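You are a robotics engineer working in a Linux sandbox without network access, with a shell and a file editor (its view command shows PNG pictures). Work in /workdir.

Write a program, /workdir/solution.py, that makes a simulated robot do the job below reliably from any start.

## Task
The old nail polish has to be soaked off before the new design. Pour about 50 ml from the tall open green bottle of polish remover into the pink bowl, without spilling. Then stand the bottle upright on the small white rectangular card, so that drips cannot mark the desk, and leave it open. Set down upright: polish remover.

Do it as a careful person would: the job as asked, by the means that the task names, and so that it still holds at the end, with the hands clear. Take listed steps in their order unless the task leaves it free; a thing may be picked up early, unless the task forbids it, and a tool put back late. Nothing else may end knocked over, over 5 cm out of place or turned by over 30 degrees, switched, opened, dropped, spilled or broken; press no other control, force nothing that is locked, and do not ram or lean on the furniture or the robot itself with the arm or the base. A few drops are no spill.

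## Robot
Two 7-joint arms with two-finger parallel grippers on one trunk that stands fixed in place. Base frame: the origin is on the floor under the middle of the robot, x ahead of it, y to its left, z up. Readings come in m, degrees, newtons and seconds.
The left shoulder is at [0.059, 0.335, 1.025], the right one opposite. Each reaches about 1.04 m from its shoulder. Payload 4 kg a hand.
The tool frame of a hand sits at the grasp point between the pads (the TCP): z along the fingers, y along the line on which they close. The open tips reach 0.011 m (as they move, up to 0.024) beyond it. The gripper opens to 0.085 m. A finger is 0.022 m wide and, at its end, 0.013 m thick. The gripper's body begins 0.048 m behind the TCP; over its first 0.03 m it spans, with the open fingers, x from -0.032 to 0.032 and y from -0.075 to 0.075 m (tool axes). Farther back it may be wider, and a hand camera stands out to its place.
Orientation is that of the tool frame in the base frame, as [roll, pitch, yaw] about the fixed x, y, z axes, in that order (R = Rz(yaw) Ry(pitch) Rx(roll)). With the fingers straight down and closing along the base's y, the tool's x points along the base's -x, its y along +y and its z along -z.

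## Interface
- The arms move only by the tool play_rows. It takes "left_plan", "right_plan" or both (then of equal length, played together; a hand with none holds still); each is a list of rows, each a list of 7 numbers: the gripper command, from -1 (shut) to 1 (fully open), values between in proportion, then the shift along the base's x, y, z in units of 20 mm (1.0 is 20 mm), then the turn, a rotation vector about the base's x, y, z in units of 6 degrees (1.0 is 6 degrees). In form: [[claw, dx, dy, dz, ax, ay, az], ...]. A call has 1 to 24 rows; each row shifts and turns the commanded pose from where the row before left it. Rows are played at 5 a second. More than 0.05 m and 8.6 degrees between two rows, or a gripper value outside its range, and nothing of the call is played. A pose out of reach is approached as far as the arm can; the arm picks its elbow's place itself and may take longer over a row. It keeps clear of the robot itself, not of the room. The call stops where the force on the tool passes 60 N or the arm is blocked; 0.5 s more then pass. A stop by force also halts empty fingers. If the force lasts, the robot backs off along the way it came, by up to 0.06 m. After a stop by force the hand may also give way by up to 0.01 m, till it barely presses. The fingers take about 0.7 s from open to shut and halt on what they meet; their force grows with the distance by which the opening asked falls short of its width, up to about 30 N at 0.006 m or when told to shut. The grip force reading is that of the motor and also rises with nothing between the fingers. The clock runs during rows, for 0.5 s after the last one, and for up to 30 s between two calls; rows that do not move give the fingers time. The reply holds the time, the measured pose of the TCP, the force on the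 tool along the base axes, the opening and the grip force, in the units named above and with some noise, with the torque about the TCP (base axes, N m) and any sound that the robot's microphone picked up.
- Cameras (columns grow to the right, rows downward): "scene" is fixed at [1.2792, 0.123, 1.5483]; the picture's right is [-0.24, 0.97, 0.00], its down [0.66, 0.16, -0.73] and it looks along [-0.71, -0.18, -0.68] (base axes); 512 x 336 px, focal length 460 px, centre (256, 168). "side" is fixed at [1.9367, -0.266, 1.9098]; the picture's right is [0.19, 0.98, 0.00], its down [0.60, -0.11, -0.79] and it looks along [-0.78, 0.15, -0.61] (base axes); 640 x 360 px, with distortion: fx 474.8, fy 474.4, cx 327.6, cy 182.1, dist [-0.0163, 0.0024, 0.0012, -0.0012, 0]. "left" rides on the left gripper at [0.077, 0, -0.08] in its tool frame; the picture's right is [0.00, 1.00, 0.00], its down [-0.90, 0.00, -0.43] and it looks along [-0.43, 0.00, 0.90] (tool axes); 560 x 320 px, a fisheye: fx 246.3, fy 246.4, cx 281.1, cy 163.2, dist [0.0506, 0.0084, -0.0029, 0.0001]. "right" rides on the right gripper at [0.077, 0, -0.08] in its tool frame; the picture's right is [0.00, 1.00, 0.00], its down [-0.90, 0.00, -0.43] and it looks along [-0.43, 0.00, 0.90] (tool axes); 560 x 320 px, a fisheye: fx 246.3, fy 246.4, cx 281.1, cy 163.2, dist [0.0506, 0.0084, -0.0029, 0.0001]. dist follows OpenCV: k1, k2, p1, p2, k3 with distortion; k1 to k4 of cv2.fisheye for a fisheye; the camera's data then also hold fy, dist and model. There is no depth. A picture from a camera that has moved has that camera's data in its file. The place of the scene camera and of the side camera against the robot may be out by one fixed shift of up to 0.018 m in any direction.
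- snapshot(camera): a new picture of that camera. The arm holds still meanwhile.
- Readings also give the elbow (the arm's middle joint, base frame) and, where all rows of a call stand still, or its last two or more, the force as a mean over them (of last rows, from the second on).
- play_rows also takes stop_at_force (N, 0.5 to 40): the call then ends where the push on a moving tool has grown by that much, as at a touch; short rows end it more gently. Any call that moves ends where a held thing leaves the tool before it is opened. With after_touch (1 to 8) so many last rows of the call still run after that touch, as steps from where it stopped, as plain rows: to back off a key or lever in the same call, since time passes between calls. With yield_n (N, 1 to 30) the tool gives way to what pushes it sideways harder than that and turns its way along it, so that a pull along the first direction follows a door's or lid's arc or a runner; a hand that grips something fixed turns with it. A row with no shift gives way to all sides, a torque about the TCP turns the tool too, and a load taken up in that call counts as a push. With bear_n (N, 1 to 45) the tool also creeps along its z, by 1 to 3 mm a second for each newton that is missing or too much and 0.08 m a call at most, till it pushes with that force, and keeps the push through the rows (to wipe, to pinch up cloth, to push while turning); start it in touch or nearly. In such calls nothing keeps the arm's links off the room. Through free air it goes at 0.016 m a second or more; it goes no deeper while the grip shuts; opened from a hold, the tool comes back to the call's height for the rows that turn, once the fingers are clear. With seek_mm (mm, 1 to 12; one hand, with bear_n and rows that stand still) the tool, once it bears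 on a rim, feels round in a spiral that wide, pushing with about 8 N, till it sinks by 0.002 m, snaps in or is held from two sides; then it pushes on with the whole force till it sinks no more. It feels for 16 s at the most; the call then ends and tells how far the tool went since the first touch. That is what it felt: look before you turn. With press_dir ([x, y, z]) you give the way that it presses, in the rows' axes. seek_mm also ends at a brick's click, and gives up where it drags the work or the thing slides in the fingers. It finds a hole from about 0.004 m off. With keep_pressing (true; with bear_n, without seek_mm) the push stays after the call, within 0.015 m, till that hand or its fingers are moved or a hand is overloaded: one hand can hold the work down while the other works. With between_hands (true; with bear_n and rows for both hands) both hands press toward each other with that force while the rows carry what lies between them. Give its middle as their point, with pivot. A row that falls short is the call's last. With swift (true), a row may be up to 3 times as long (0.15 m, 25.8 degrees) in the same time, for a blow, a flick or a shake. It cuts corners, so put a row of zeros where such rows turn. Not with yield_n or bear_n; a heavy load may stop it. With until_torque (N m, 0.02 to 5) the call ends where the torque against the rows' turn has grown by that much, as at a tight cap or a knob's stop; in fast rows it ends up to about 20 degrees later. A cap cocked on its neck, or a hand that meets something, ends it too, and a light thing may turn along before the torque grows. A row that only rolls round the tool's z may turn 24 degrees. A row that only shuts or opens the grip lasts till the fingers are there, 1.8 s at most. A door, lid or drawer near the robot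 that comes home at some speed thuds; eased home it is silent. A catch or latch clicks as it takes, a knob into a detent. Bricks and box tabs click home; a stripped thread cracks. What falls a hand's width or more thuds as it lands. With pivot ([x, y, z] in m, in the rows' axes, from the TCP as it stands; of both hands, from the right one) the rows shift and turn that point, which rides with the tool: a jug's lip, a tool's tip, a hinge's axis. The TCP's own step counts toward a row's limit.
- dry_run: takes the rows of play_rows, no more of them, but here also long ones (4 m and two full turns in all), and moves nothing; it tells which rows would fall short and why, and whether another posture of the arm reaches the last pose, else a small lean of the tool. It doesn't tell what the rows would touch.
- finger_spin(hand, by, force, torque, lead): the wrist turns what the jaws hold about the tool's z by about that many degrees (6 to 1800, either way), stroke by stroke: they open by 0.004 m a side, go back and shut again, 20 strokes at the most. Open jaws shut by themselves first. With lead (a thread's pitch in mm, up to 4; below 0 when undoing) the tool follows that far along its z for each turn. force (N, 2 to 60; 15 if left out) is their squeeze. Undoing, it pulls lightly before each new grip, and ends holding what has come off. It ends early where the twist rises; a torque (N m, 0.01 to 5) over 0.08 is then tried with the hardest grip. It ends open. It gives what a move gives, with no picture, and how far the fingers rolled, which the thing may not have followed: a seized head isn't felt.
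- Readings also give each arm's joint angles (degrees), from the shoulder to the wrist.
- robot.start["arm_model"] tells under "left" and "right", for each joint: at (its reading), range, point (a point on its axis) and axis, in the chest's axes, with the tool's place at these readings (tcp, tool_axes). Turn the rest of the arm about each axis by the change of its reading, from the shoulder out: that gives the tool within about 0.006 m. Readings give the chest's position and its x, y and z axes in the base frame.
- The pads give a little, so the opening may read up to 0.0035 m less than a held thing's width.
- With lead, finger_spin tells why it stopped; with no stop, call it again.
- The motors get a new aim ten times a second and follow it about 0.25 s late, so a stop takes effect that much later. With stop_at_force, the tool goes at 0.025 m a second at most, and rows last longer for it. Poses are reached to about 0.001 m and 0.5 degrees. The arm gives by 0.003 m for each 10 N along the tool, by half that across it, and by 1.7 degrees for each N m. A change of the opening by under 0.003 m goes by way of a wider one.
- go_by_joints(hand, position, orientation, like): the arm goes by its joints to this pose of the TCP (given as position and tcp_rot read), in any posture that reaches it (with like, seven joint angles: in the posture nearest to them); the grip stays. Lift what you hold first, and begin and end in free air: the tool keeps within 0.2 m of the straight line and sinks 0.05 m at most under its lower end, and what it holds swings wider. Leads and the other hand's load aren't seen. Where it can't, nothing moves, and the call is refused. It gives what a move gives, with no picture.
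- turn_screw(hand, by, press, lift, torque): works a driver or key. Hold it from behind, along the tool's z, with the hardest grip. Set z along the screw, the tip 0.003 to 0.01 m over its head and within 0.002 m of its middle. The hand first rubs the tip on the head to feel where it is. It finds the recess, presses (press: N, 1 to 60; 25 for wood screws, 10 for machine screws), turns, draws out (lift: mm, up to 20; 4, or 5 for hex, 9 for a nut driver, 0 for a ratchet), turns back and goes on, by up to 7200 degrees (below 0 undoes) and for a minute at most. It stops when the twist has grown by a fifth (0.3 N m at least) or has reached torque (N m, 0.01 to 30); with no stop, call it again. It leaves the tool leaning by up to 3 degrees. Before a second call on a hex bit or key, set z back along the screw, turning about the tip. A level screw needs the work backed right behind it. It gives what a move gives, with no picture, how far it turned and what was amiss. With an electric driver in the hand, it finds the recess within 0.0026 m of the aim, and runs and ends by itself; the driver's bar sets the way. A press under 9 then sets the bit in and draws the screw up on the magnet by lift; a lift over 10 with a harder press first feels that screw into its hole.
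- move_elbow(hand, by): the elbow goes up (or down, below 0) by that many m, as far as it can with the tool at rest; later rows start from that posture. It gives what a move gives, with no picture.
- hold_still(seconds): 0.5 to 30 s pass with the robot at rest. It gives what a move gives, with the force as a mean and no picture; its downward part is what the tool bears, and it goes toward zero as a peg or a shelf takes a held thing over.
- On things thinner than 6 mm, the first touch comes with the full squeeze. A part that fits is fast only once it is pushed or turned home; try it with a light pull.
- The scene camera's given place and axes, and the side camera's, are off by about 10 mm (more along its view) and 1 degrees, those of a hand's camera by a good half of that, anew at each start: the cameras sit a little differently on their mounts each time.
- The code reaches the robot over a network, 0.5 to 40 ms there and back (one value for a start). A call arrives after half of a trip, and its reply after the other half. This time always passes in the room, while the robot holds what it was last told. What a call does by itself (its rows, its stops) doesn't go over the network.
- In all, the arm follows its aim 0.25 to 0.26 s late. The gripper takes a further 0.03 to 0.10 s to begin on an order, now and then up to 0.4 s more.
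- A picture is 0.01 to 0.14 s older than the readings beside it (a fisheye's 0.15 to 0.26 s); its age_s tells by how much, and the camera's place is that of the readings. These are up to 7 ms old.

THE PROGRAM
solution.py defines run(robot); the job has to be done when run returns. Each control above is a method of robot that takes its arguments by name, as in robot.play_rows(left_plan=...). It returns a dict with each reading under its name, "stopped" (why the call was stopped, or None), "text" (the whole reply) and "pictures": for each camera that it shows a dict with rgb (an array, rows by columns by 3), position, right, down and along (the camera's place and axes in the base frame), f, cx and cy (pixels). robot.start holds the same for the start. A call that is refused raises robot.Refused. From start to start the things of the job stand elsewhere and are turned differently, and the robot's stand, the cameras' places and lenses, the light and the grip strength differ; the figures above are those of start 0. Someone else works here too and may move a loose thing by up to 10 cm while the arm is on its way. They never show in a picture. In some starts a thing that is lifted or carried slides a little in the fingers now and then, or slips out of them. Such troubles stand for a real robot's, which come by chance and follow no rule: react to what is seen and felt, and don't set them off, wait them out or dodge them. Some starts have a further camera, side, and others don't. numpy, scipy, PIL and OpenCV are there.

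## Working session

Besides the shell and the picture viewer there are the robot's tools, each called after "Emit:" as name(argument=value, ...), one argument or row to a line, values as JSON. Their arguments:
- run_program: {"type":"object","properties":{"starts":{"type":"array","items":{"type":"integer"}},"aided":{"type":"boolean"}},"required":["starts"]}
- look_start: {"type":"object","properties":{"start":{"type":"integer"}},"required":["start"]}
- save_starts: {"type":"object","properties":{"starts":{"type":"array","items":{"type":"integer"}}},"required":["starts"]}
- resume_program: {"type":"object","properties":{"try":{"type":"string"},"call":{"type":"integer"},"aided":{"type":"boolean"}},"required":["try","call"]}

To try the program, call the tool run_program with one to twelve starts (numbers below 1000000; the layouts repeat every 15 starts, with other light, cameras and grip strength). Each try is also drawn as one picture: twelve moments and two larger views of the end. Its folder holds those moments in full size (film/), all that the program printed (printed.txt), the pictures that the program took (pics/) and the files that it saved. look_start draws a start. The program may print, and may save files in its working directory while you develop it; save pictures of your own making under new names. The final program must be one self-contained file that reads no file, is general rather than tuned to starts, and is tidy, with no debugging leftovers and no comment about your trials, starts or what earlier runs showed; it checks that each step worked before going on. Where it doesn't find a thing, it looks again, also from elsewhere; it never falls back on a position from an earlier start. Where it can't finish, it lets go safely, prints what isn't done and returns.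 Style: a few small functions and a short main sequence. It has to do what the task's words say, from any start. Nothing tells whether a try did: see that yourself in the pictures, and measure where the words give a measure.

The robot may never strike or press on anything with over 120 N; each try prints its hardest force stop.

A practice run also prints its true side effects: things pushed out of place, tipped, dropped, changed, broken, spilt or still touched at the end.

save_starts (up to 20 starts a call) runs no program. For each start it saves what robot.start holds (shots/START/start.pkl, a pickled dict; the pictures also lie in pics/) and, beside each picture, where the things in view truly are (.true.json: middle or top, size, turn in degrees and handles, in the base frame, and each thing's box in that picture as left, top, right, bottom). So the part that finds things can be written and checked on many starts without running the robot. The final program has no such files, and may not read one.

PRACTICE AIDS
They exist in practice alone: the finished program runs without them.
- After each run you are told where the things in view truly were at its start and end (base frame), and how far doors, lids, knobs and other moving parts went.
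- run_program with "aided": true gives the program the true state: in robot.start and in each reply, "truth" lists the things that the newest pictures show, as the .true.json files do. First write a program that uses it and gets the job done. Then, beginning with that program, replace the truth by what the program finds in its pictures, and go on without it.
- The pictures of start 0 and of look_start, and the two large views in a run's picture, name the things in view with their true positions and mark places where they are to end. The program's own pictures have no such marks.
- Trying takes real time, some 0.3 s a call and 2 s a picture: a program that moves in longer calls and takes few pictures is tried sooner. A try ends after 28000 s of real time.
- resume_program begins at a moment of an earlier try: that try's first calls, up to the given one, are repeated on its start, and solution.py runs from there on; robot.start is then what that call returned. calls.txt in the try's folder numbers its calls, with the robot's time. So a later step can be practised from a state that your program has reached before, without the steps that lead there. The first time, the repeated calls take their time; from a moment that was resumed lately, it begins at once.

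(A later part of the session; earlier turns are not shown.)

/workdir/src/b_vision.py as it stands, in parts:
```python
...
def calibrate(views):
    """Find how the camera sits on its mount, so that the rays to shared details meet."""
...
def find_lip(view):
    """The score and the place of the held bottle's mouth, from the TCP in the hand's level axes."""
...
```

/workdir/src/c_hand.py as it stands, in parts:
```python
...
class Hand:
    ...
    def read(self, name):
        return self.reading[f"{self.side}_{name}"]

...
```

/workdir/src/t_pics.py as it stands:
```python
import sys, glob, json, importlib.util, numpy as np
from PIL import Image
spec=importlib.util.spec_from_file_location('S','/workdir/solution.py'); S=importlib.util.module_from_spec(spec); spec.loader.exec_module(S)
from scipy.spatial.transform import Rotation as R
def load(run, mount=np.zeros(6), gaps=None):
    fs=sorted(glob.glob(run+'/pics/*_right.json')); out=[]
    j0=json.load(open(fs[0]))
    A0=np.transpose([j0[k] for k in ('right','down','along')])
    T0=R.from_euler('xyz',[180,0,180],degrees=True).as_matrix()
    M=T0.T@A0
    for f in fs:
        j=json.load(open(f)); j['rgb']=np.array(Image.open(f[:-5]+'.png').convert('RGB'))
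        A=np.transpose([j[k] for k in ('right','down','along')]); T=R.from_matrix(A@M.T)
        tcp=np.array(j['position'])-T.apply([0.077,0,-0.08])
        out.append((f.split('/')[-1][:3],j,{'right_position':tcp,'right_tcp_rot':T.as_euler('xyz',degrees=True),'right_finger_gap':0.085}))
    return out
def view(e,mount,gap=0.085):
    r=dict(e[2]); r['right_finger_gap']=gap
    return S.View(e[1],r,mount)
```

Emit:
run_program(
  starts=[202,203,204,205,206,207,208,209,210,211,212,213],
)

```text
start 202: the program ran to its end; ended at 359 s after 110 calls; force stops 0; side effects: none; picture: runs/021_start202/film.png
truly, at the start (base frame, m): polish remover bottle middle [0.764, -0.136, 0.832], turned -94.0 degrees; soaking bowl middle [0.69, 0.3, 0.773], turned -90.0 degrees; colour test card middle [0.914, -0.314, 0.75], turned 150.0 degrees; top coat brush cap middle [0.728, -0.207, 0.79], turned 170.0 degrees; mobile phone middle [0.695, -0.225, 0.756], turned -172.0 degrees; top coat bottle middle [0.728, -0.207, 0.78], turned 170.0 degrees; remover cap middle [0.66, -0.06, 0.759], turned -90.0 degrees; dotting tool middle [0.702, -0.092, 0.753], turned 65.0 degrees; used cotton swab middle [0.724, -0.104, 0.753], turned 75.0 degrees; red glitter pot lid middle [0.779, -0.188, 0.763], turned -90.0 degrees; cotton wad middle [0.668, 0.0, 0.757]
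truly, at the end (base frame, m): polish remover bottle middle [0.917, -0.316, 0.833], turned 153.0 degrees; soaking bowl middle [0.69, 0.3, 0.773], turned -90.0 degrees; colour test card middle [0.914, -0.314, 0.75], turned 150.0 degrees; cotton ball bag middle [0.91, -0.223, 0.778]; top coat brush cap middle [0.728, -0.207, 0.79], turned 170.0 degrees; top coat bottle middle [0.728, -0.207, 0.78], turned 170.0 degrees; red glitter pot lid middle [0.779, -0.188, 0.763], turned -90.0 degrees; red rhinestone lid middle [1.021, -0.263, 0.765], turned to -0.0 degrees (shut 0.0, open 110.0); cotton ball middle [0.804, -0.18, 0.764]; mobile phone middle [0.695, -0.225, 0.756], turned -172.0 degrees; silver rhinestone lid middle [1.055, -0.263, 0.765], turned to -0.0 degrees (shut 0.0, open 110.0); rhinestone case middle [1.055, -0.26, 0.757], turned -90.0 degrees; blue rhinestone lid middle [1.089, -0.263, 0.765], turned to -0.0 degrees (shut 0.0, open 110.0); computer mouse middle [0.898, -0.082, 0.8], turned -106.0 degrees; white polish brush cap middle [0.788, -0.06, 0.792], turned 180.0 degrees; electric nail file middle [0.655, 0.471, 0.76], turned -90.0 degrees
truly, parts that move: dial turns from 0 (shut) to 355 (open) degrees: 0 at the start, 0 to 0 on the way, 0 at the end; electric file switch slides from 0 (shut) to 9 (open) mm: 0 at the start, 0 to 0 on the way, 0 at the end; mouse wheel turns from 0 (shut) to 360 (open) degrees: 0 at the start, 0 to 0 on the way, 0 at the end; sanding bit turns from 0 (shut) to 360 (open) degrees: 0 at the start, 0 to 0 on the way, 0 at the end; laptop lid turns from 0 (shut) to 125 (open) degrees: -0 at the start, -0 to -0 on the way, -0 at the end; red rhinestone lid turns from 0 (shut) to 110 (open) degrees: -0 at the start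, -0 to -0 on the way, -0 at the end; silver rhinestone lid turns from 0 (shut) to 110 (open) degrees: -0 at the start, -0 to -0 on the way, -0 at the end; blue rhinestone lid turns from 0 (shut) to 110 (open) degrees: -0 at the start, -0 to -0 on the way, -0 at the end
Poured 49 ml; the open bottle stands on the card.

start 203: the program ran to its end; ended at 352 s after 104 calls; force stops 0; side effects: none; picture: runs/021_start203/film.png
truly, at the start (base frame, m): polish remover bottle middle [0.895, -0.328, 0.832], turned -147.0 degrees; soaking bowl middle [0.682, 0.284, 0.773], turned 91.0 degrees; colour test card middle [0.707, -0.329, 0.75], turned 94.0 degrees; top coat brush cap middle [0.728, -0.206, 0.79], turned 170.0 degrees; mobile phone middle [0.695, -0.225, 0.756], turned -172.0 degrees; top coat bottle middle [0.728, -0.206, 0.78], turned 170.0 degrees; dotting tool middle [0.702, -0.092, 0.753], turned 65.0 degrees; remover cap middle [0.66, -0.06, 0.759], turned -90.0 degrees; red glitter pot lid middle [0.779, -0.188, 0.763], turned -90.0 degrees
truly, at the end (base frame, m): polish remover bottle middle [0.707, -0.332, 0.833], turned 116.0 degrees; soaking bowl middle [0.682, 0.284, 0.773], turned 91.0 degrees; colour test card middle [0.707, -0.329, 0.75], turned 94.0 degrees; top coat brush cap middle [0.728, -0.206, 0.79], turned 170.0 degrees; mobile phone middle [0.695, -0.225, 0.756], turned -172.0 degrees; top coat bottle middle [0.728, -0.206, 0.78], turned 170.0 degrees; red glitter pot lid middle [0.779, -0.188, 0.763], turned -90.0 degrees; cotton ball middle [0.804, -0.18, 0.764]; cotton ball bag middle [0.91, -0.223, 0.778]; electric nail file middle [0.655, 0.471, 0.76], turned -90.0 degrees; dotting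 tool middle [0.702, -0.092, 0.753], turned 65.0 degrees; dial middle [0.04, 0.63, 0.908], turned to 0.0 degrees (shut 0.0, open 355.0); used cotton swab middle [0.724, -0.103, 0.753], turned 75.0 degrees; kitchen timer middle [0.04, 0.63, 0.877], turned -10.0 degrees; remover cap middle [0.66, -0.06, 0.759], turned -90.0 degrees; white polish brush cap middle [0.789, -0.06, 0.792], turned 180.0 degrees
truly, parts that move: electric file switch slides from 0 (shut) to 9 (open) mm: 0 at the start, 0 to 0 on the way, 0 at the end; dial turns from 0 (shut) to 355 (open) degrees: 0 at the start, 0 to 0 on the way, 0 at the end; red rhinestone lid turns from 0 (shut) to 110 (open) degrees: -0 at the start, -0 to -0 on the way, -0 at the end; silver rhinestone lid turns from 0 (shut) to 110 (open) degrees: -0 at the start, -0 to -0 on the way, -0 at the end; blue rhinestone lid turns from 0 (shut) to 110 (open) degrees: -0 at the start, -0 to -0 on the way, -0 at the end; mouse wheel turns from 0 (shut) to 360 (open) degrees: 0 at the start, 0 to 0 on the way, 0 at the end; sanding bit turns from 0 (shut) to 360 (open) degrees: 0 at the start, 0 to 0 on the way, 0 at the end
Poured 48 ml; the open bottle stands on the card.

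start 204: the program ran to its end; ended at 489 s after 145 calls; force stops 0; side effects: none; picture: runs/021_start204/film.png
truly, at the start (base frame, m): polish remover bottle middle [0.714, -0.086, 0.832], turned -94.0 degrees; soaking bowl middle [0.636, 0.276, 0.773], turned 83.0 degrees; colour test card middle [0.828, -0.269, 0.75], turned 110.0 degrees; cotton wad middle [0.618, 0.05, 0.757]; red polish brush cap middle [0.737, 0.107, 0.796], turned -165.0 degrees; base coat brush cap middle [0.745, 0.183, 0.794], turned -174.0 degrees; clear palette dish middle [0.682, 0.139, 0.756], turned 161.0 degrees; coral polish brush cap middle [0.735, 0.048, 0.791], turned 180.0 degrees; remover cap middle [0.61, -0.01, 0.759], turned -90.0 degrees; red polish bottle middle [0.737, 0.107, 0.775], turned -165.0 degrees; base coat bottle middle [0.745, 0.183, 0.778], turned -174.0 degrees; white polish brush cap middle [0.739, -0.01, 0.792], turned 180.0 degrees; coral polish bottle middle [0.735, 0.048, 0.776], turned 180.0 degrees; silver glitter pot lid middle [0.75, 0.141, 0.764], turned -90.0 degrees; liner brush middle [0.696, 0.033, 0.753], turned 120.0 degrees; toothpick middle [0.63, -0.059, 0.751], turned 62.0 degrees
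truly, at the end (base frame, m): polish remover bottle middle [0.828, -0.269, 0.833], turned 113.0 degrees; soaking bowl middle [0.636, 0.276, 0.773], turned 83.0 degrees; colour test card middle [0.828, -0.269, 0.75], turned 110.0 degrees; cotton ball bag middle [0.86, -0.173, 0.778]; top coat brush cap middle [0.678, -0.157, 0.79], turned 170.0 degrees; top coat bottle middle [0.678, -0.157, 0.78], turned 170.0 degrees; red glitter pot lid middle [0.729, -0.138, 0.763], turned -90.0 degrees; cotton ball middle [0.754, -0.13, 0.764]; mobile phone middle [0.645, -0.175, 0.756], turned -172.0 degrees; red rhinestone lid middle [0.971, -0.213, 0.765], turned to -0.0 degrees (shut 0.0, open 110.0); silver rhinestone lid middle [1.005, -0.213, 0.765], turned to -0.0 degrees (shut 0.0, open 110.0); rhinestone case middle [1.005, -0.21, 0.757], turned -90.0 degrees; electric nail file middle [0.605, 0.521, 0.76], turned -90.0 degrees; blue rhinestone lid middle [1.039, -0.213, 0.765], turned to -0.0 degrees (shut 0.0, open 110.0); sanding bit middle [0.605, 0.444, 0.76], turned to 0.0 degrees (shut 0.0, open 360.0); computer mouse middle [0.849, -0.032, 0.8], turned -106.0 degrees
truly, parts that move: sanding bit turns from 0 (shut) to 360 (open) degrees: 0 at the start, 0 to 0 on the way, 0 at the end; fan rotor turns from 0 (shut) to 360 (open) degrees: -0 at the start, -0 to -0 on the way, -0 at the end; mouse wheel turns from 0 (shut) to 360 (open) degrees: 0 at the start, 0 to 0 on the way, 0 at the end; red rhinestone lid turns from 0 (shut) to 110 (open) degrees: -0 at the start, -0 to -0 on the way, -0 at the end; silver rhinestone lid turns from 0 (shut) to 110 (open) degrees: -0 at the start, -0 to -0 on the way, -0 at the end; blue rhinestone lid turns from 0 (shut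) to 110 (open) degrees: -0 at the start, -0 to -0 on the way, -0 at the end
Poured 50 ml; the open bottle stands on the card.

start 205: the program ran to its end; ended at 402 s after 125 calls; force stops 0; side effects: none; picture: runs/021_start205/film.png
truly, at the start (base frame, m): polish remover bottle middle [0.874, -0.301, 0.832], turned -94.0 degrees; soaking bowl middle [0.668, 0.244, 0.773], turned 2.0 degrees; colour test card middle [0.679, -0.326, 0.75], turned 13.0 degrees; top coat brush cap middle [0.678, -0.207, 0.79], turned 170.0 degrees; mobile phone middle [0.645, -0.225, 0.756], turned -172.0 degrees; top coat bottle middle [0.678, -0.207, 0.78], turned 170.0 degrees; cotton wad middle [0.618, 0.0, 0.757]; base coat brush cap middle [0.745, 0.133, 0.794], turned -174.0 degrees; remover cap middle [0.61, -0.06, 0.759], turned -90.0 degrees; red polish brush cap middle [0.737, 0.057, 0.796], turned -165.0 degrees; clear palette dish middle [0.682, 0.089, 0.756], turned 161.0 degrees; coral polish brush cap middle [0.735, -0.002, 0.791], turned 180.0 degrees; dotting tool middle [0.652, -0.092, 0.753], turned 65.0 degrees; red glitter pot lid middle [0.729, -0.188, 0.763], turned -90.0 degrees; base coat bottle middle [0.745, 0.133, 0.778], turned -174.0 degrees; red polish bottle middle [0.737, 0.057, 0.775], turned -165.0 degrees
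truly, at the end (base frame, m): polish remover bottle middle [0.677, -0.327, 0.833], turned -161.0 degrees; soaking bowl middle [0.668, 0.244, 0.773], turned 2.0 degrees; colour test card middle [0.679, -0.326, 0.75], turned 13.0 degrees; top coat brush cap middle [0.678, -0.207, 0.79], turned 170.0 degrees; mobile phone middle [0.645, -0.225, 0.756], turned -172.0 degrees; top coat bottle middle [0.678, -0.207, 0.78], turned 170.0 degrees; red glitter pot lid middle [0.729, -0.188, 0.763], turned -90.0 degrees; cotton ball middle [0.754, -0.18, 0.764]; electric nail file middle [0.605, 0.471, 0.76], turned -90.0 degrees; cotton ball bag middle [0.86, -0.223, 0.778]; dotting tool middle [0.652, -0.092, 0.753], turned 65.0 degrees; sanding bit middle [0.605, 0.394, 0.76], turned to 0.0 degrees (shut 0.0, open 360.0); used cotton swab middle [0.674, -0.104, 0.753], turned 75.0 degrees; fan rotor middle [0.695, 0.768, 0.818], turned to -0.0 degrees (shut 0.0, open 360.0); clean cotton swab middle [0.66, 0.438, 0.753], turned -98.0 degrees; white polish brush cap middle [0.738, -0.06, 0.792], turned 180.0 degrees
truly, parts that move: sanding bit turns from 0 (shut) to 360 (open) degrees: 0 at the start, 0 to 0 on the way, 0 at the end; fan rotor turns from 0 (shut) to 360 (open) degrees: -0 at the start, -0 to -0 on the way, -0 at the end; fan switch slides from 0 (shut) to 14 (open) mm: 0 at the start, 0 to 0 on the way, 0 at the end; mouse wheel turns from 0 (shut) to 360 (open) degrees: 0 at the start, 0 to 0 on the way, 0 at the end; red rhinestone lid turns from 0 (shut) to 110 (open) degrees: -0 at the start, -0 to -0 on the way, -0 at the end; silver rhinestone lid turns from 0 (shut) to 110 (open) degrees: -0 at the start, -0 to -0 on the way, -0 at the end; blue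 rhinestone lid turns from 0 (shut) to 110 (open) degrees: -0 at the start, -0 to -0 on the way, -0 at the end; phone wake button slides from 0 (shut) to 1 (open) mm: -0 at the start, -0 to -0 on the way, -0 at the end
Poured 50 ml; the open bottle stands on the card.

start 206: the program ran to its end; ended at 380 s after 120 calls; force stops 0; side effects: none; picture: runs/021_start206/film.png
truly, at the start (base frame, m): polish remover bottle middle [0.782, -0.348, 0.832], turned 9.0 degrees; soaking bowl middle [0.656, 0.188, 0.773], turned -92.0 degrees; colour test card middle [0.617, -0.362, 0.75], turned -18.0 degrees; cotton wad middle [0.618, -0.05, 0.757]; remover cap middle [0.61, -0.11, 0.759], turned -90.0 degrees; top coat brush cap middle [0.678, -0.257, 0.79], turned 170.0 degrees; clear palette dish middle [0.682, 0.039, 0.756], turned 161.0 degrees; mobile phone middle [0.645, -0.275, 0.756], turned -172.0 degrees; top coat bottle middle [0.678, -0.257, 0.78], turned 170.0 degrees; red polish brush cap middle [0.737, 0.007, 0.796], turned -165.0 degrees; dotting tool middle [0.652, -0.142, 0.753], turned 65.0 degrees; base coat brush cap middle [0.745, 0.083, 0.794], turned -174.0 degrees; coral polish brush cap middle [0.735, -0.052, 0.791], turned 180.0 degrees; liner brush middle [0.696, -0.067, 0.753], turned 120.0 degrees; red polish bottle middle [0.737, 0.007, 0.775], turned -165.0 degrees; used cotton swab middle [0.674, -0.154, 0.753], turned 75.0 degrees
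truly, at the end (base frame, m): polish remover bottle middle [0.618, -0.364, 0.833], turned -32.0 degrees; soaking bowl middle [0.656, 0.188, 0.773], turned -92.0 degrees; colour test card middle [0.617, -0.362, 0.75], turned -18.0 degrees; top coat brush cap middle [0.678, -0.257, 0.79], turned 170.0 degrees; mobile phone middle [0.645, -0.275, 0.756], turned -172.0 degrees; top coat bottle middle [0.678, -0.257, 0.78], turned 170.0 degrees; red glitter pot lid middle [0.729, -0.238, 0.763], turned -90.0 degrees; dotting tool middle [0.652, -0.142, 0.753], turned 65.0 degrees; used cotton swab middle [0.674, -0.154, 0.753], turned 75.0 degrees; cotton ball middle [0.754, -0.23, 0.764]; remover cap middle [0.61, -0.11, 0.759], turned -90.0 degrees; white polish brush cap middle [0.738, -0.11, 0.792], turned 180.0 degrees; white polish bottle middle [0.738, -0.11, 0.775], turned 180.0 degrees; cotton wad middle [0.618, -0.05, 0.757]; liner brush middle [0.696, -0.067, 0.753], turned 120.0 degrees; coral polish brush cap middle [0.735, -0.052, 0.791], turned 180.0 degrees
truly, parts that move: fan rotor turns from 0 (shut) to 360 (open) degrees: -0 at the start, -0 to -0 on the way, -0 at the end; fan switch slides from 0 (shut) to 14 (open) mm: 0 at the start, 0 to 0 on the way, 0 at the end; sanding bit turns from 0 (shut) to 360 (open) degrees: 0 at the start, 0 to 0 on the way, 0 at the end; mouse wheel turns from 0 (shut) to 360 (open) degrees: 0 at the start, 0 to 0 on the way, 0 at the end; red rhinestone lid turns from 0 (shut) to 110 (open) degrees: -0 at the start, -0 to -0 on the way, -0 at the end; silver rhinestone lid turns from 0 (shut) to 110 (open) degrees: -0 at the start, -0 to -0 on the way, -0 at the end
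Poured 51 ml; the open bottle stands on the card.

start 207: the program ran to its end; ended at 429 s after 128 calls; force stops 0; side effects: none; picture: runs/021_start207/film.png
truly, at the start (base frame, m): polish remover bottle middle [0.827, -0.325, 0.832], turned 135.0 degrees; soaking bowl middle [0.69, 0.3, 0.773], turned -90.0 degrees; colour test card middle [0.682, -0.328, 0.75], turned -169.0 degrees; cotton wad middle [0.668, 0.0, 0.757]; remover cap middle [0.66, -0.06, 0.759], turned -90.0 degrees; clear palette dish middle [0.732, 0.089, 0.756], turned 161.0 degrees; base coat brush cap middle [0.795, 0.133, 0.794], turned -174.0 degrees; red polish brush cap middle [0.787, 0.057, 0.796], turned -165.0 degrees; sanding bit middle [0.655, 0.394, 0.76], turned to 0.0 degrees (shut 0.0, open 360.0); coral polish brush cap middle [0.785, -0.002, 0.791], turned 180.0 degrees; base coat bottle middle [0.795, 0.133, 0.778], turned -174.0 degrees
truly, at the end (base frame, m): polish remover bottle middle [0.684, -0.327, 0.833], turned -175.0 degrees; soaking bowl middle [0.69, 0.3, 0.773], turned -90.0 degrees; colour test card middle [0.682, -0.328, 0.75], turned -169.0 degrees; top coat brush cap middle [0.728, -0.206, 0.79], turned 170.0 degrees; mobile phone middle [0.695, -0.225, 0.756], turned -172.0 degrees; top coat bottle middle [0.728, -0.206, 0.78], turned 170.0 degrees; red glitter pot lid middle [0.779, -0.188, 0.763], turned -90.0 degrees; cotton ball middle [0.804, -0.18, 0.764]; electric nail file middle [0.655, 0.471, 0.76], turned -90.0 degrees; dotting tool middle [0.702, -0.092, 0.753], turned 65.0 degrees; cotton ball bag middle [0.91, -0.223, 0.778]; dial middle [0.04, 0.63, 0.908], turned to 0.0 degrees (shut 0.0, open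 355.0); used cotton swab middle [0.724, -0.103, 0.753], turned 75.0 degrees; kitchen timer middle [0.04, 0.63, 0.877], turned -10.0 degrees; sanding bit middle [0.655, 0.394, 0.76], turned to 0.0 degrees (shut 0.0, open 360.0); remover cap middle [0.66, -0.06, 0.759], turned -90.0 degrees
truly, parts that move: sanding bit turns from 0 (shut) to 360 (open) degrees: 0 at the start, 0 to 0 on the way, 0 at the end; electric file switch slides from 0 (shut) to 9 (open) mm: 0 at the start, 0 to 0 on the way, 0 at the end; dial turns from 0 (shut) to 355 (open) degrees: 0 at the start, 0 to 0 on the way, 0 at the end; red rhinestone lid turns from 0 (shut) to 110 (open) degrees: -0 at the start, -0 to -0 on the way, -0 at the end; mouse wheel turns from 0 (shut) to 360 (open) degrees: 0 at the start, 0 to 0 on the way, 0 at the end; silver rhinestone lid turns from 0 (shut) to 110 (open) degrees: -0 at the start, -0 to -0 on the way, -0 at the end; phone wake button slides from 0 (shut) to 1 (open) mm: -0 at the start, -0 to -0 on the way, -0 at the end
Poured 50 ml; the open bottle stands on the card.

start 208: the program ran to its end; ended at 365 s after 110 calls; force stops 0; side effects: none; picture: runs/021_start208/film.png
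truly, at the start (base frame, m): polish remover bottle middle [0.764, -0.186, 0.832], turned -94.0 degrees; soaking bowl middle [0.681, 0.222, 0.773], turned -110.0 degrees; colour test card middle [0.85, -0.37, 0.75], turned -113.0 degrees; top coat brush cap middle [0.728, -0.257, 0.79], turned 170.0 degrees; mobile phone middle [0.695, -0.275, 0.756], turned -172.0 degrees; cotton wad middle [0.668, -0.05, 0.757]; top coat bottle middle [0.728, -0.257, 0.78], turned 170.0 degrees; remover cap middle [0.66, -0.11, 0.759], turned -90.0 degrees; dotting tool middle [0.702, -0.142, 0.753], turned 65.0 degrees; clear palette dish middle [0.732, 0.039, 0.756], turned 161.0 degrees; base coat brush cap middle [0.795, 0.083, 0.794], turned -174.0 degrees; red polish brush cap middle [0.787, 0.007, 0.796], turned -165.0 degrees; used cotton swab middle [0.724, -0.154, 0.753], turned 75.0 degrees; red glitter pot lid middle [0.779, -0.238, 0.763], turned -90.0 degrees; coral polish brush cap middle [0.785, -0.052, 0.791], turned 180.0 degrees; white polish brush cap middle [0.788, -0.11, 0.792], turned 180.0 degrees
truly, at the end (base frame, m): polish remover bottle middle [0.851, -0.369, 0.833], turned -114.0 degrees; soaking bowl middle [0.681, 0.222, 0.773], turned -110.0 degrees; colour test card middle [0.85, -0.37, 0.75], turned -113.0 degrees; top coat brush cap middle [0.728, -0.257, 0.79], turned 170.0 degrees; top coat bottle middle [0.728, -0.257, 0.78], turned 170.0 degrees; cotton ball bag middle [0.91, -0.273, 0.778]; mobile phone middle [0.695, -0.275, 0.756], turned -172.0 degrees; red glitter pot lid middle [0.779, -0.238, 0.763], turned -90.0 degrees; cotton ball middle [0.804, -0.23, 0.764]; red rhinestone lid middle [1.021, -0.313, 0.765], turned to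 -0.0 degrees (shut 0.0, open 110.0); silver rhinestone lid middle [1.055, -0.313, 0.765], turned to -0.0 degrees (shut 0.0, open 110.0); rhinestone case middle [1.055, -0.31, 0.757], turned -90.0 degrees; used cotton swab middle [0.724, -0.154, 0.753], turned 75.0 degrees; white polish brush cap middle [0.788, -0.11, 0.792], turned 180.0 degrees; dotting tool middle [0.702, -0.142, 0.753], turned 65.0 degrees; computer mouse middle [0.898, -0.132, 0.8], turned -106.0 degrees
truly, parts that move: dial turns from 0 (shut) to 355 (open) degrees: 0 at the start, 0 to 0 on the way, 0 at the end; fan rotor turns from 0 (shut) to 360 (open) degrees: -0 at the start, -0 to -0 on the way, -0 at the end; mouse wheel turns from 0 (shut) to 360 (open) degrees: 0 at the start, 0 to 0 on the way, 0 at the end; sanding bit turns from 0 (shut) to 360 (open) degrees: 0 at the start, 0 to 0 on the way, 0 at the end; red rhinestone lid turns from 0 (shut) to 110 (open) degrees: -0 at the start, -0 to -0 on the way, -0 at the end; silver rhinestone lid turns from 0 (shut) to 110 (open) degrees: -0 at the start, -0 to -0 on the way, -0 at the end; blue rhinestone lid turns from 0 (shut) to 110 (open) degrees: -0 at the start, -0 to -0 on the way, -0 at the end
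Poured 52 ml; the open bottle stands on the card.

start 209: the program ran to its end; ended at 452 s after 145 calls; force stops 0; side effects: none; picture: runs/021_start209/film.png
truly, at the start (base frame, m): polish remover bottle middle [0.714, -0.136, 0.832], turned -94.0 degrees; soaking bowl middle [0.635, 0.327, 0.773], turned 175.0 degrees; colour test card middle [0.862, -0.316, 0.75], turned -46.0 degrees; sanding bit middle [0.605, 0.394, 0.76], turned to 0.0 degrees (shut 0.0, open 360.0); base coat brush cap middle [0.745, 0.133, 0.794], turned -174.0 degrees; clear palette dish middle [0.682, 0.089, 0.756], turned 161.0 degrees; red polish brush cap middle [0.737, 0.057, 0.796], turned -165.0 degrees; base coat bottle middle [0.745, 0.133, 0.778], turned -174.0 degrees; cotton wad middle [0.618, 0.0, 0.757]; black-footed practice nail middle [0.737, 0.335, 0.767], turned 14.0 degrees; electric nail file middle [0.605, 0.471, 0.76], turned -90.0 degrees; clean cotton swab middle [0.66, 0.438, 0.753], turned -98.0 degrees; silver glitter pot lid middle [0.75, 0.091, 0.764], turned -90.0 degrees; red polish bottle middle [0.737, 0.057, 0.775], turned -165.0 degrees; clean cotton swab middle [0.693, 0.443, 0.753], turned -94.0 degrees; coral polish brush cap middle [0.735, -0.002, 0.791], turned 180.0 degrees
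truly, at the end (base frame, m): polish remover bottle middle [0.863, -0.32, 0.833], turned 140.0 degrees; soaking bowl middle [0.635, 0.327, 0.773], turned 175.0 degrees; colour test card middle [0.862, -0.316, 0.75], turned -46.0 degrees; cotton ball bag middle [0.86, -0.223, 0.778]; top coat brush cap middle [0.678, -0.207, 0.79], turned 170.0 degrees; red rhinestone lid middle [0.971, -0.263, 0.765], turned to -0.0 degrees (shut 0.0, open 110.0); top coat bottle middle [0.678, -0.207, 0.78], turned 170.0 degrees; red glitter pot lid middle [0.729, -0.188, 0.763], turned -90.0 degrees; cotton ball middle [0.754, -0.18, 0.764]; silver rhinestone lid middle [1.005, -0.263, 0.765], turned to -0.0 degrees (shut 0.0, open 110.0); mobile phone middle [0.645, -0.225, 0.756], turned -172.0 degrees; rhinestone case middle [1.005, -0.26, 0.757], turned -90.0 degrees; blue rhinestone lid middle [1.039, -0.263, 0.765], turned to -0.0 degrees (shut 0.0, open 110.0); electric nail file middle [0.605, 0.471, 0.76], turned -90.0 degrees; computer mouse middle [0.848, -0.082, 0.8], turned -106.0 degrees; sanding bit middle [0.605, 0.394, 0.76], turned to 0.0 degrees (shut 0.0, open 360.0)
truly, parts that move: sanding bit turns from 0 (shut) to 360 (open) degrees: 0 at the start, 0 to 0 on the way, 0 at the end; fan rotor turns from 0 (shut) to 360 (open) degrees: -0 at the start, -0 to -0 on the way, -0 at the end; fan switch slides from 0 (shut) to 14 (open) mm: 0 at the start, 0 to 0 on the way, 0 at the end; mouse wheel turns from 0 (shut) to 360 (open) degrees: 0 at the start, 0 to 0 on the way, 0 at the end; electric file switch slides from 0 (shut) to 9 (open) mm: 0 at the start, 0 to 0 on the way, 0 at the end; laptop lid turns from 0 (shut) to 125 (open) degrees: -0 at the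 start, -0 to -0 on the way, -0 at the end; red rhinestone lid turns from 0 (shut) to 110 (open) degrees: -0 at the start, -0 to -0 on the way, -0 at the end; silver rhinestone lid turns from 0 (shut) to 110 (open) degrees: -0 at the start, -0 to -0 on the way, -0 at the end
Poured 50 ml; the open bottle stands on the card.

start 210: the program ran to its end; ended at 363 s after 110 calls; force stops 0; side effects: none; picture: runs/021_start210/film.png
truly, at the start (base frame, m): polish remover bottle middle [0.714, -0.136, 0.832], turned -94.0 degrees; soaking bowl middle [0.64, 0.3, 0.773], turned -90.0 degrees; colour test card middle [0.832, -0.325, 0.75], turned -83.0 degrees; top coat brush cap middle [0.678, -0.207, 0.79], turned 170.0 degrees; top coat bottle middle [0.678, -0.207, 0.78], turned 170.0 degrees; mobile phone middle [0.645, -0.225, 0.756], turned -172.0 degrees; remover cap middle [0.61, -0.06, 0.759], turned -90.0 degrees; dotting tool middle [0.652, -0.092, 0.753], turned 65.0 degrees; used cotton swab middle [0.674, -0.104, 0.753], turned 75.0 degrees; red glitter pot lid middle [0.729, -0.188, 0.763], turned -90.0 degrees; white polish brush cap middle [0.738, -0.06, 0.792], turned 180.0 degrees; cotton wad middle [0.618, 0.0, 0.757]; cotton ball middle [0.754, -0.18, 0.764]; white polish bottle middle [0.738, -0.06, 0.775], turned 180.0 degrees; coral polish brush cap middle [0.735, -0.002, 0.791], turned 180.0 degrees; liner brush middle [0.696, -0.017, 0.753], turned 120.0 degrees
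truly, at the end (base frame, m): polish remover bottle middle [0.832, -0.322, 0.833], turned 122.0 degrees; soaking bowl middle [0.64, 0.3, 0.773], turned -90.0 degrees; colour test card middle [0.832, -0.325, 0.75], turned -83.0 degrees; cotton ball bag middle [0.86, -0.223, 0.778]; top coat brush cap middle [0.678, -0.207, 0.79], turned 170.0 degrees; top coat bottle middle [0.678, -0.207, 0.78], turned 170.0 degrees; red glitter pot lid middle [0.729, -0.188, 0.763], turned -90.0 degrees; cotton ball middle [0.754, -0.18, 0.764]; mobile phone middle [0.645, -0.225, 0.756], turned -172.0 degrees; red rhinestone lid middle [0.971, -0.263, 0.765], turned to -0.0 degrees (shut 0.0, open 110.0); silver rhinestone lid middle [1.005, -0.263, 0.765], turned to -0.0 degrees (shut 0.0, open 110.0); rhinestone case middle [1.005, -0.26, 0.757], turned -90.0 degrees; electric nail file middle [0.605, 0.471, 0.76], turned -90.0 degrees; blue rhinestone lid middle [1.039, -0.263, 0.765], turned to -0.0 degrees (shut 0.0, open 110.0); computer mouse middle [0.848, -0.082, 0.8], turned -106.0 degrees; sanding bit middle [0.605, 0.394, 0.76], turned to 0.0 degrees (shut 0.0, open 360.0)
truly, parts that move: sanding bit turns from 0 (shut) to 360 (open) degrees: 0 at the start, 0 to 0 on the way, 0 at the end; fan rotor turns from 0 (shut) to 360 (open) degrees: -0 at the start, -0 to -0 on the way, -0 at the end; mouse wheel turns from 0 (shut) to 360 (open) degrees: 0 at the start, 0 to 0 on the way, 0 at the end; fan switch slides from 0 (shut) to 14 (open) mm: 0 at the start, 0 to 0 on the way, 0 at the end; red rhinestone lid turns from 0 (shut) to 110 (open) degrees: -0 at the start, -0 to -0 on the way, -0 at the end; silver rhinestone lid turns from 0 (shut) to 110 (open)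 degrees: -0 at the start, -0 to -0 on the way, -0 at the end; blue rhinestone lid turns from 0 (shut) to 110 (open) degrees: -0 at the start, -0 to -0 on the way, -0 at the end
Poured 50 ml; the open bottle stands on the card.

start 211: the program ran to its end; ended at 359 s after 111 calls; force stops 0; side effects: none; picture: runs/021_start211/film.png
truly, at the start (base frame, m): polish remover bottle middle [0.714, -0.086, 0.832], turned -94.0 degrees; soaking bowl middle [0.64, 0.35, 0.773], turned -90.0 degrees; colour test card middle [0.784, -0.278, 0.75], turned -10.0 degrees; cotton wad middle [0.618, 0.05, 0.757]; top coat brush cap middle [0.678, -0.157, 0.79], turned 170.0 degrees; base coat brush cap middle [0.745, 0.183, 0.794], turned -174.0 degrees; clear palette dish middle [0.682, 0.139, 0.756], turned 161.0 degrees; mobile phone middle [0.645, -0.175, 0.756], turned -172.0 degrees; remover cap middle [0.61, -0.01, 0.759], turned -90.0 degrees; top coat bottle middle [0.678, -0.157, 0.78], turned 170.0 degrees; red polish brush cap middle [0.737, 0.107, 0.796], turned -165.0 degrees; coral polish brush cap middle [0.735, 0.048, 0.791], turned 180.0 degrees; sanding bit middle [0.605, 0.444, 0.76], turned to 0.0 degrees (shut 0.0, open 360.0); dotting tool middle [0.652, -0.042, 0.753], turned 65.0 degrees; base coat bottle middle [0.745, 0.183, 0.778], turned -174.0 degrees
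truly, at the end (base frame, m): polish remover bottle middle [0.788, -0.281, 0.833], turned 171.0 degrees; soaking bowl middle [0.64, 0.35, 0.773], turned -90.0 degrees; colour test card middle [0.784, -0.278, 0.75], turned -10.0 degrees; top coat brush cap middle [0.678, -0.157, 0.79], turned 170.0 degrees; top coat bottle middle [0.678, -0.157, 0.78], turned 170.0 degrees; cotton ball bag middle [0.86, -0.173, 0.778]; mobile phone middle [0.645, -0.175, 0.756], turned -172.0 degrees; red glitter pot lid middle [0.729, -0.138, 0.763], turned -90.0 degrees; cotton ball middle [0.754, -0.13, 0.764]; electric nail file middle [0.605, 0.521, 0.76], turned -90.0 degrees; red rhinestone lid middle [0.971, -0.213, 0.765], turned to -0.0 degrees (shut 0.0, open 110.0); sanding bit middle [0.605, 0.444, 0.76], turned to 0.0 degrees (shut 0.0, open 360.0); silver rhinestone lid middle [1.005, -0.213, 0.765], turned to -0.0 degrees (shut 0.0, open 110.0); rhinestone case middle [1.005, -0.21, 0.757], turned -90.0 degrees; clean cotton swab middle [0.66, 0.488, 0.753], turned -98.0 degrees; used cotton swab middle [0.674, -0.054, 0.753], turned 75.0 degrees
truly, parts that move: sanding bit turns from 0 (shut) to 360 (open) degrees: 0 at the start, 0 to 0 on the way, 0 at the end; fan rotor turns from 0 (shut) to 360 (open) degrees: -0 at the start, -0 to -0 on the way, -0 at the end; mouse wheel turns from 0 (shut) to 360 (open) degrees: 0 at the start, 0 to 0 on the way, 0 at the end; red rhinestone lid turns from 0 (shut) to 110 (open) degrees: -0 at the start, -0 to -0 on the way, -0 at the end; silver rhinestone lid turns from 0 (shut) to 110 (open) degrees: -0 at the start, -0 to -0 on the way, -0 at the end; blue rhinestone lid turns from 0 (shut) to 110 (open) degrees: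 -0 at the start, -0 to -0 on the way, -0 at the end
Poured 50 ml; the open bottle stands on the card.

start 212: the program ran to its end; ended at 413 s after 133 calls; force stops 0; side effects: none; picture: runs/021_start212/film.png
truly, at the start (base frame, m): polish remover bottle middle [0.681, -0.326, 0.832], turned 102.0 degrees; soaking bowl middle [0.68, 0.28, 0.773], turned 163.0 degrees; colour test card middle [0.929, -0.301, 0.75], turned -91.0 degrees; cotton wad middle [0.668, 0.0, 0.757]; remover cap middle [0.66, -0.06, 0.759], turned -90.0 degrees; top coat brush cap middle [0.728, -0.207, 0.79], turned 170.0 degrees; mobile phone middle [0.695, -0.225, 0.756], turned -172.0 degrees; clear palette dish middle [0.732, 0.089, 0.756], turned 161.0 degrees; red polish brush cap middle [0.787, 0.057, 0.796], turned -165.0 degrees; top coat bottle middle [0.728, -0.207, 0.78], turned 170.0 degrees; base coat brush cap middle [0.795, 0.133, 0.794], turned -174.0 degrees; coral polish brush cap middle [0.785, -0.002, 0.791], turned 180.0 degrees; dotting tool middle [0.702, -0.092, 0.753], turned 65.0 degrees; red polish bottle middle [0.787, 0.057, 0.775], turned -165.0 degrees; liner brush middle [0.746, -0.017, 0.753], turned 120.0 degrees; white polish brush cap middle [0.788, -0.06, 0.792], turned 180.0 degrees
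truly, at the end (base frame, m): polish remover bottle middle [0.93, -0.302, 0.833], turned 47.0 degrees; soaking bowl middle [0.68, 0.28, 0.773], turned 163.0 degrees; colour test card middle [0.929, -0.301, 0.75], turned -91.0 degrees; cotton ball bag middle [0.91, -0.223, 0.778]; top coat brush cap middle [0.728, -0.207, 0.79], turned 170.0 degrees; red rhinestone lid middle [1.021, -0.263, 0.765], turned to -0.0 degrees (shut 0.0, open 110.0); top coat bottle middle [0.728, -0.207, 0.78], turned 170.0 degrees; red glitter pot lid middle [0.779, -0.188, 0.763], turned -90.0 degrees; cotton ball middle [0.804, -0.18, 0.764]; silver rhinestone lid middle [1.055, -0.263, 0.765], turned to -0.0 degrees (shut 0.0, open 110.0); mobile phone middle [0.695, -0.225, 0.756], turned -172.0 degrees; rhinestone case middle [1.055, -0.26, 0.757], turned -90.0 degrees; blue rhinestone lid middle [1.089, -0.263, 0.765], turned to -0.0 degrees (shut 0.0, open 110.0); computer mouse middle [0.898, -0.082, 0.8], turned -106.0 degrees; white polish brush cap middle [0.788, -0.06, 0.792], turned 180.0 degrees; used cotton swab middle [0.724, -0.104, 0.753], turned 75.0 degrees
truly, parts that move: dial turns from 0 (shut) to 355 (open) degrees: 0 at the start, 0 to 0 on the way, 0 at the end; electric file switch slides from 0 (shut) to 9 (open) mm: 0 at the start, 0 to 0 on the way, 0 at the end; sanding bit turns from 0 (shut) to 360 (open) degrees: 0 at the start, 0 to 0 on the way, 0 at the end; laptop lid turns from 0 (shut) to 125 (open) degrees: -0 at the start, -0 to -0 on the way, -0 at the end; red rhinestone lid turns from 0 (shut) to 110 (open) degrees: -0 at the start, -0 to -0 on the way, -0 at the end; silver rhinestone lid turns from 0 (shut) to 110 (open) degrees: -0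 at the start, -0 to -0 on the way, -0 at the end; blue rhinestone lid turns from 0 (shut) to 110 (open) degrees: -0 at the start, -0 to -0 on the way, -0 at the end; mouse wheel turns from 0 (shut) to 360 (open) degrees: 0 at the start, 0 to 0 on the way, 0 at the end
Poured 48 ml; the open bottle stands on the card.

start 213: the program ran to its end; ended at 378 s after 114 calls; force stops 0; side effects: none; picture: runs/021_start213/film.png
truly, at the start (base frame, m): polish remover bottle middle [0.764, -0.186, 0.832], turned -94.0 degrees; soaking bowl middle [0.69, 0.25, 0.773], turned -90.0 degrees; colour test card middle [0.826, -0.351, 0.75], turned 98.0 degrees; top coat brush cap middle [0.728, -0.257, 0.79], turned 170.0 degrees; remover cap middle [0.66, -0.11, 0.759], turned -90.0 degrees; mobile phone middle [0.695, -0.275, 0.756], turned -172.0 degrees; top coat bottle middle [0.728, -0.257, 0.78], turned 170.0 degrees; dotting tool middle [0.702, -0.142, 0.753], turned 65.0 degrees; used cotton swab middle [0.724, -0.154, 0.753], turned 75.0 degrees; cotton wad middle [0.668, -0.05, 0.757]; red glitter pot lid middle [0.779, -0.238, 0.763], turned -90.0 degrees; white polish brush cap middle [0.788, -0.11, 0.792], turned 180.0 degrees; cotton ball middle [0.804, -0.23, 0.764]; coral polish brush cap middle [0.785, -0.052, 0.791], turned 180.0 degrees; liner brush middle [0.746, -0.067, 0.753], turned 120.0 degrees; white polish bottle middle [0.788, -0.11, 0.775], turned 180.0 degrees
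truly, at the end (base frame, m): polish remover bottle middle [0.826, -0.361, 0.833], turned 118.0 degrees; soaking bowl middle [0.69, 0.25, 0.773], turned -90.0 degrees; colour test card middle [0.826, -0.351, 0.75], turned 98.0 degrees; top coat brush cap middle [0.728, -0.257, 0.79], turned 170.0 degrees; top coat bottle middle [0.728, -0.257, 0.78], turned 170.0 degrees; mobile phone middle [0.695, -0.275, 0.756], turned -172.0 degrees; red glitter pot lid middle [0.779, -0.238, 0.763], turned -90.0 degrees; cotton ball bag middle [0.91, -0.273, 0.778]; cotton ball middle [0.804, -0.23, 0.764]; red rhinestone lid middle [1.021, -0.313, 0.765], turned to -0.0 degrees (shut 0.0, open 110.0); used cotton swab middle [0.724, -0.154, 0.753], turned 75.0 degrees; dotting tool middle [0.702, -0.142, 0.753], turned 65.0 degrees; white polish brush cap middle [0.788, -0.11, 0.792], turned 180.0 degrees; silver rhinestone lid middle [1.055, -0.313, 0.765], turned to -0.0 degrees (shut 0.0, open 110.0); computer mouse middle [0.898, -0.132, 0.8], turned -106.0 degrees; rhinestone case middle [1.055, -0.31, 0.757], turned -90.0 degrees
truly, parts that move: dial turns from 0 (shut) to 355 (open) degrees: 0 at the start, 0 to 0 on the way, 0 at the end; fan rotor turns from 0 (shut) to 360 (open) degrees: -0 at the start, -0 to -0 on the way, -0 at the end; mouse wheel turns from 0 (shut) to 360 (open) degrees: 0 at the start, 0 to 0 on the way, 0 at the end; sanding bit turns from 0 (shut) to 360 (open) degrees: 0 at the start, 0 to 0 on the way, 0 at the end; electric file switch slides from 0 (shut) to 9 (open) mm: 0 at the start, 0 to 0 on the way, 0 at the end; red rhinestone lid turns from 0 (shut) to 110 (open) degrees: -0 at the start, -0 to -0 on the way, -0 at the end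; silver rhinestone lid turns from 0 (shut) to 110 (open) degrees: -0 at the start, -0 to -0 on the way, -0 at the end
Poured 50 ml; the open bottle stands on the card.
```

```bash
cd /workdir; cat > src/t23.py <<'EOF'
import sys,glob,json,numpy as np
from PIL import Image, ImageDraw
from t_pics import *
runs=sorted(glob.glob('/workdir/runs/'+sys.argv[1]+'_start*'))
W,H=300,220
im=Image.new('RGB',(6*W,((len(runs)*2+5)//6)*H))
for i,r in enumerate(runs):
    E=load(r); seq=[]; last=None
    for k,e in enumerate(E):
        T=R.from_euler('xyz',e[2]['right_tcp_rot'],degrees=True); p=e[2]['right_position']
        roll=np.degrees(np.arcsin(T.apply([0,1,0])[2]))
        z=p[2]-.75
        c='P' if abs(roll)>55 else 'h' if abs(roll)>40 and k>7 else 'g' if z<.112 else 'l' if z<.19 else '.'
        if c=='P': last=e
        seq.append(c)
    print(r[-3:],''.join(seq))
    V=view(last,np.zeros(6),0.035)
    txt=open(r+'/printed.txt').read()
    a=Image.fromarray(last[1]['rgb']).rotate(-90,expand=True)
    a=Image.fromarray(last[1]['rgb']).resize((W,W*320//560)); 
    full=Image.fromarray(last[1]['rgb']).crop((240,40,560,275)).resize((W,H)); ImageDraw.Draw(full).text((4,4),r[-3:]+' '+txt[:12],fill='yellow')
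    im.paste(full,((2*i%6)*W,(2*i//6)*H))
    b=Image.fromarray(E[-1][1]['rgb']).crop((160,110,420,300)).resize((W,H)); im.paste(b,(((2*i+1)%6)*W,(2*i//6)*H))
im.save('/workdir/pics/a.png')
EOF
cd src; python t23.py 021
```

```text
202 ........ggl.hPPPPPPPPPPPPh..lg...
203 ........ggl.hPPPPPPPPPPPh..lg...
204 ........ggl....ggl.hPPPPPPPPPPPPPPPPh..ll...
205 ........g....ggl.hPPPPPPPPPPPPh..ll...
206 ........ggl.hPPPPPPPPPPPPPPh..lg...
207 ........ggl.hPPPPPPPPPPPPPPPPh..ll...
208 ........ggl.hPPPPPPPPPPPPh..lg...
209 ........ggl....ggl.hPPPPPPPPPPPPPPPh..ll...
210 ........ggl.hPPPPPPPPPPPPh..ll...
211 ........ggl.hPPPPPPPPPPPPh..lg...
212 ........g....ggl.hPPPPPPPPPPPPh.....lg...
213 ........ggl.hPPPPPPPPPPPPPh..ll...
```

View /workdir/pics/a.png

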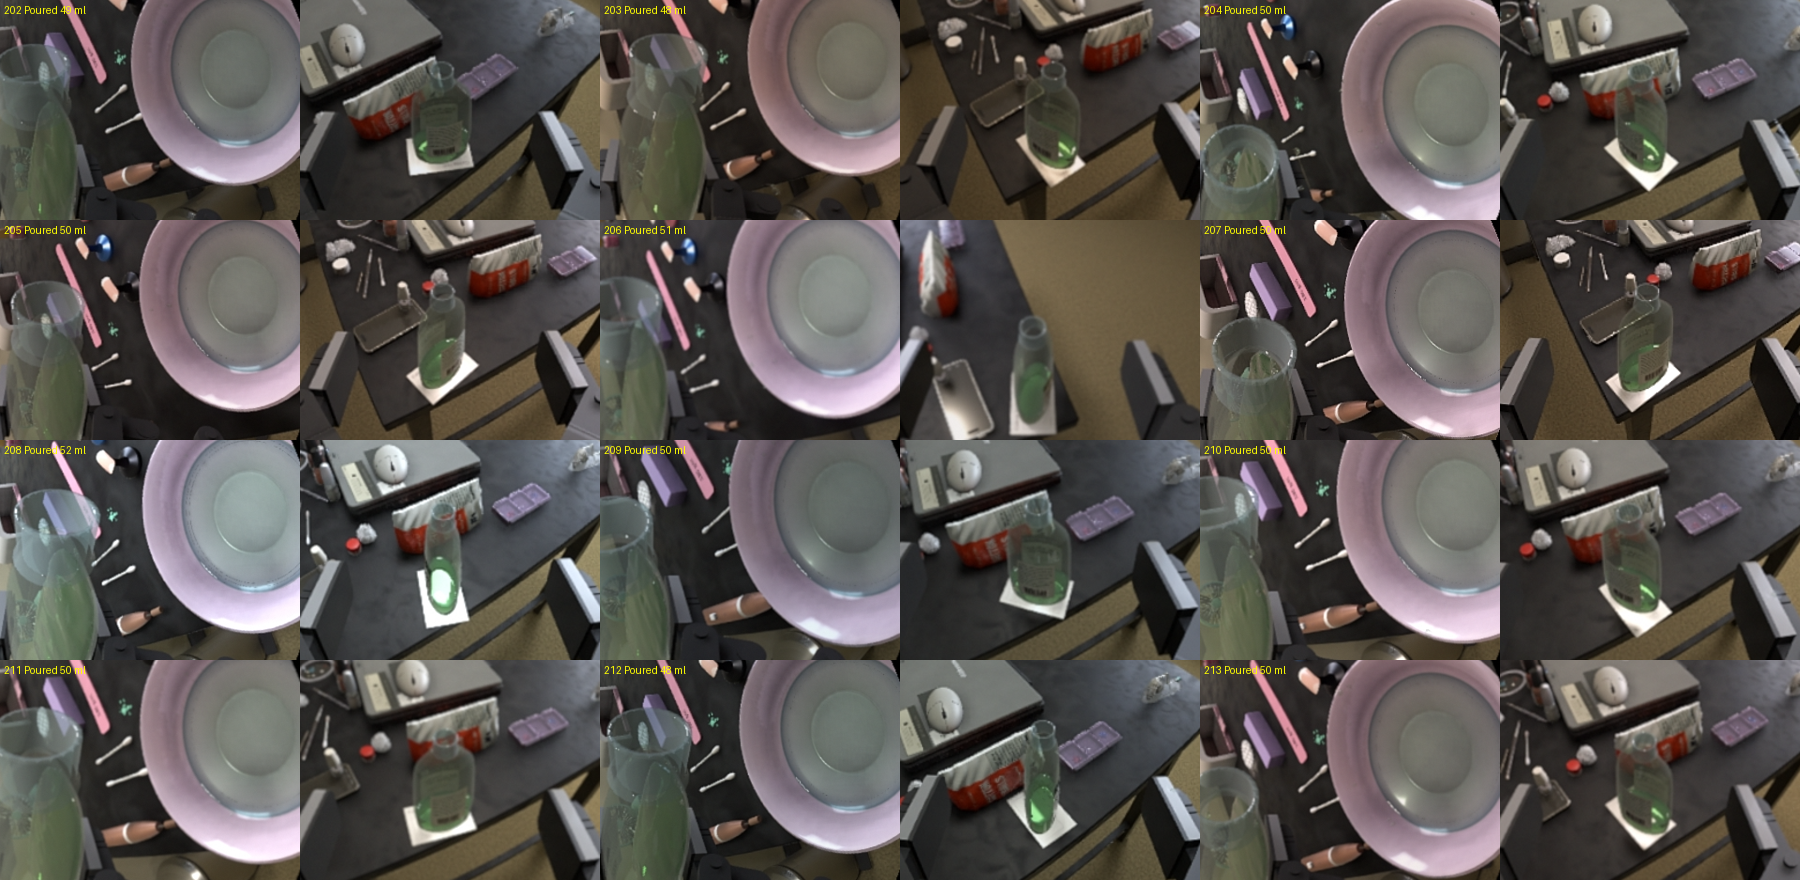

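```bash
cd /workdir/src; cat > t24.py <<'EOF'
import sys
from PIL import Image, ImageDraw
from t_pics import *
rows=[(204,[9,10,11,12,15,16,17,18]),(209,[9,10,11,12,15,16,17,18]),(207,[9,10,11,13,20,30,32,33]),(213,[9,10,11,13,26,28,29,30])]
W,H=225,225
im=Image.new('RGB',(8*W,len(rows)*H))
for i,(s,ks) in enumerate(rows):
    E=load(f'/workdir/runs/021_start{s}')
    for j,k in enumerate(ks):
        a=Image.fromarray(E[k][1]['rgb']).crop((120,0,440,320)).resize((W,H)); ImageDraw.Draw(a).text((4,4),f'{s} #{k} z={E[k][2]["right_position"][2]-.75:.3f}',fill='yellow'); im.paste(a,(j*W,i*H))
im.save('/workdir/pics/a.png')
# slide of the lip in every try
for s in range(202,214):
    E=load(f'/workdir/runs/021_start{s}'); m=S.calibrate([view(e,np.zeros(6)) for e in E[:7]]); out=[]
    for k in (9,10,11,len(E)-8,len(E)-5,len(E)-4):
        r,p=S.find_lip(view(E[k],m,0.034)); out.append(f'#{k} {r:.2f} {(p*1000).round().astype(int)}')
    print(s,*out)
EOF
python t24.py
```

```text
202 #9 0.71 [ 6 -2 66] #10 0.69 [ 6 -2 66] #11 0.69 [ 6 -2 66] #25 0.83 [ 6  0 66] #28 0.80 [ 6  0 66] #29 0.79 [ 6  0 66]
203 #9 0.77 [ 4 -1 67] #10 0.73 [ 4 -1 67] #11 0.84 [ 4 -1 67] #24 0.89 [ 4 -1 67] #27 0.64 [ 2 -1 67] #28 0.64 [ 2 -1 67]
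204 #9 0.69 [ 4 -1 67] #10 0.81 [ 4 -2 36] #11 0.40 [-30  -3  18] #36 0.78 [-9 -1 45] #39 0.77 [-11  -1  42] #40 0.77 [-11  -1  42]
205 #9 0.27 [-29  -2  42] #10 0.34 [-12   5  24] #11 0.34 [-28   1  66] #30 0.79 [ 0  0 59] #33 0.88 [-4  0 48] #34 0.88 [-4  0 48]
206 #9 0.56 [ 5 -2 65] #10 0.68 [ 4 -2 65] #11 0.72 [ 4 -2 65] #27 0.81 [ 3 -2 65] #30 0.76 [ 1 -2 65] #31 0.76 [ 1 -2 65]
207 #9 0.76 [ 3 -2 67] #10 0.77 [ 3 -2 67] #11 0.77 [ 3 -2 67] #29 0.76 [-7  0 53] #32 0.85 [-9 -1 43] #33 0.85 [-9 -2 43]
208 #9 0.66 [ 4 -2 66] #10 0.65 [ 5 -3 66] #11 0.79 [ 4 -2 66] #25 0.82 [ 4 -2 66] #28 0.54 [ 4 -2 66] #29 0.59 [ 4 -2 66]
209 #9 0.66 [ 4 -1 64] #10 0.83 [ 3 -2 35] #11 0.22 [-26  -2  39] #35 0.59 [-4  1 53] #38 0.77 [-8  0 36] #39 0.78 [-8  0 36]
210 #9 0.66 [ 4 -2 68] #10 0.69 [ 4 -2 68] #11 0.63 [ 4 -2 68] #25 0.76 [-1  0 61] #28 0.78 [-5  0 49] #29 0.77 [-5  0 49]
211 #9 0.70 [ 6 -1 68] #10 0.69 [ 6 -1 68] #11 0.66 [ 6 -1 67] #25 0.83 [ 5 -1 68] #28 0.74 [ 5 -1 68] #29 0.75 [ 5 -1 68]
212 #9 0.35 [-11   5  40] #10 0.25 [-27   1  72] #11 0.34 [-10  -5  40] #33 0.77 [ 3  0 65] #36 0.82 [ 4 -1 64] #37 0.82 [ 4 -1 64]
213 #9 0.72 [ 6 -1 66] #10 0.70 [ 5 -2 66] #11 0.76 [ 5 -2 66] #26 0.82 [-3  1 52] #29 0.78 [-5  0 43] #30 0.78 [-5  0 43]
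```

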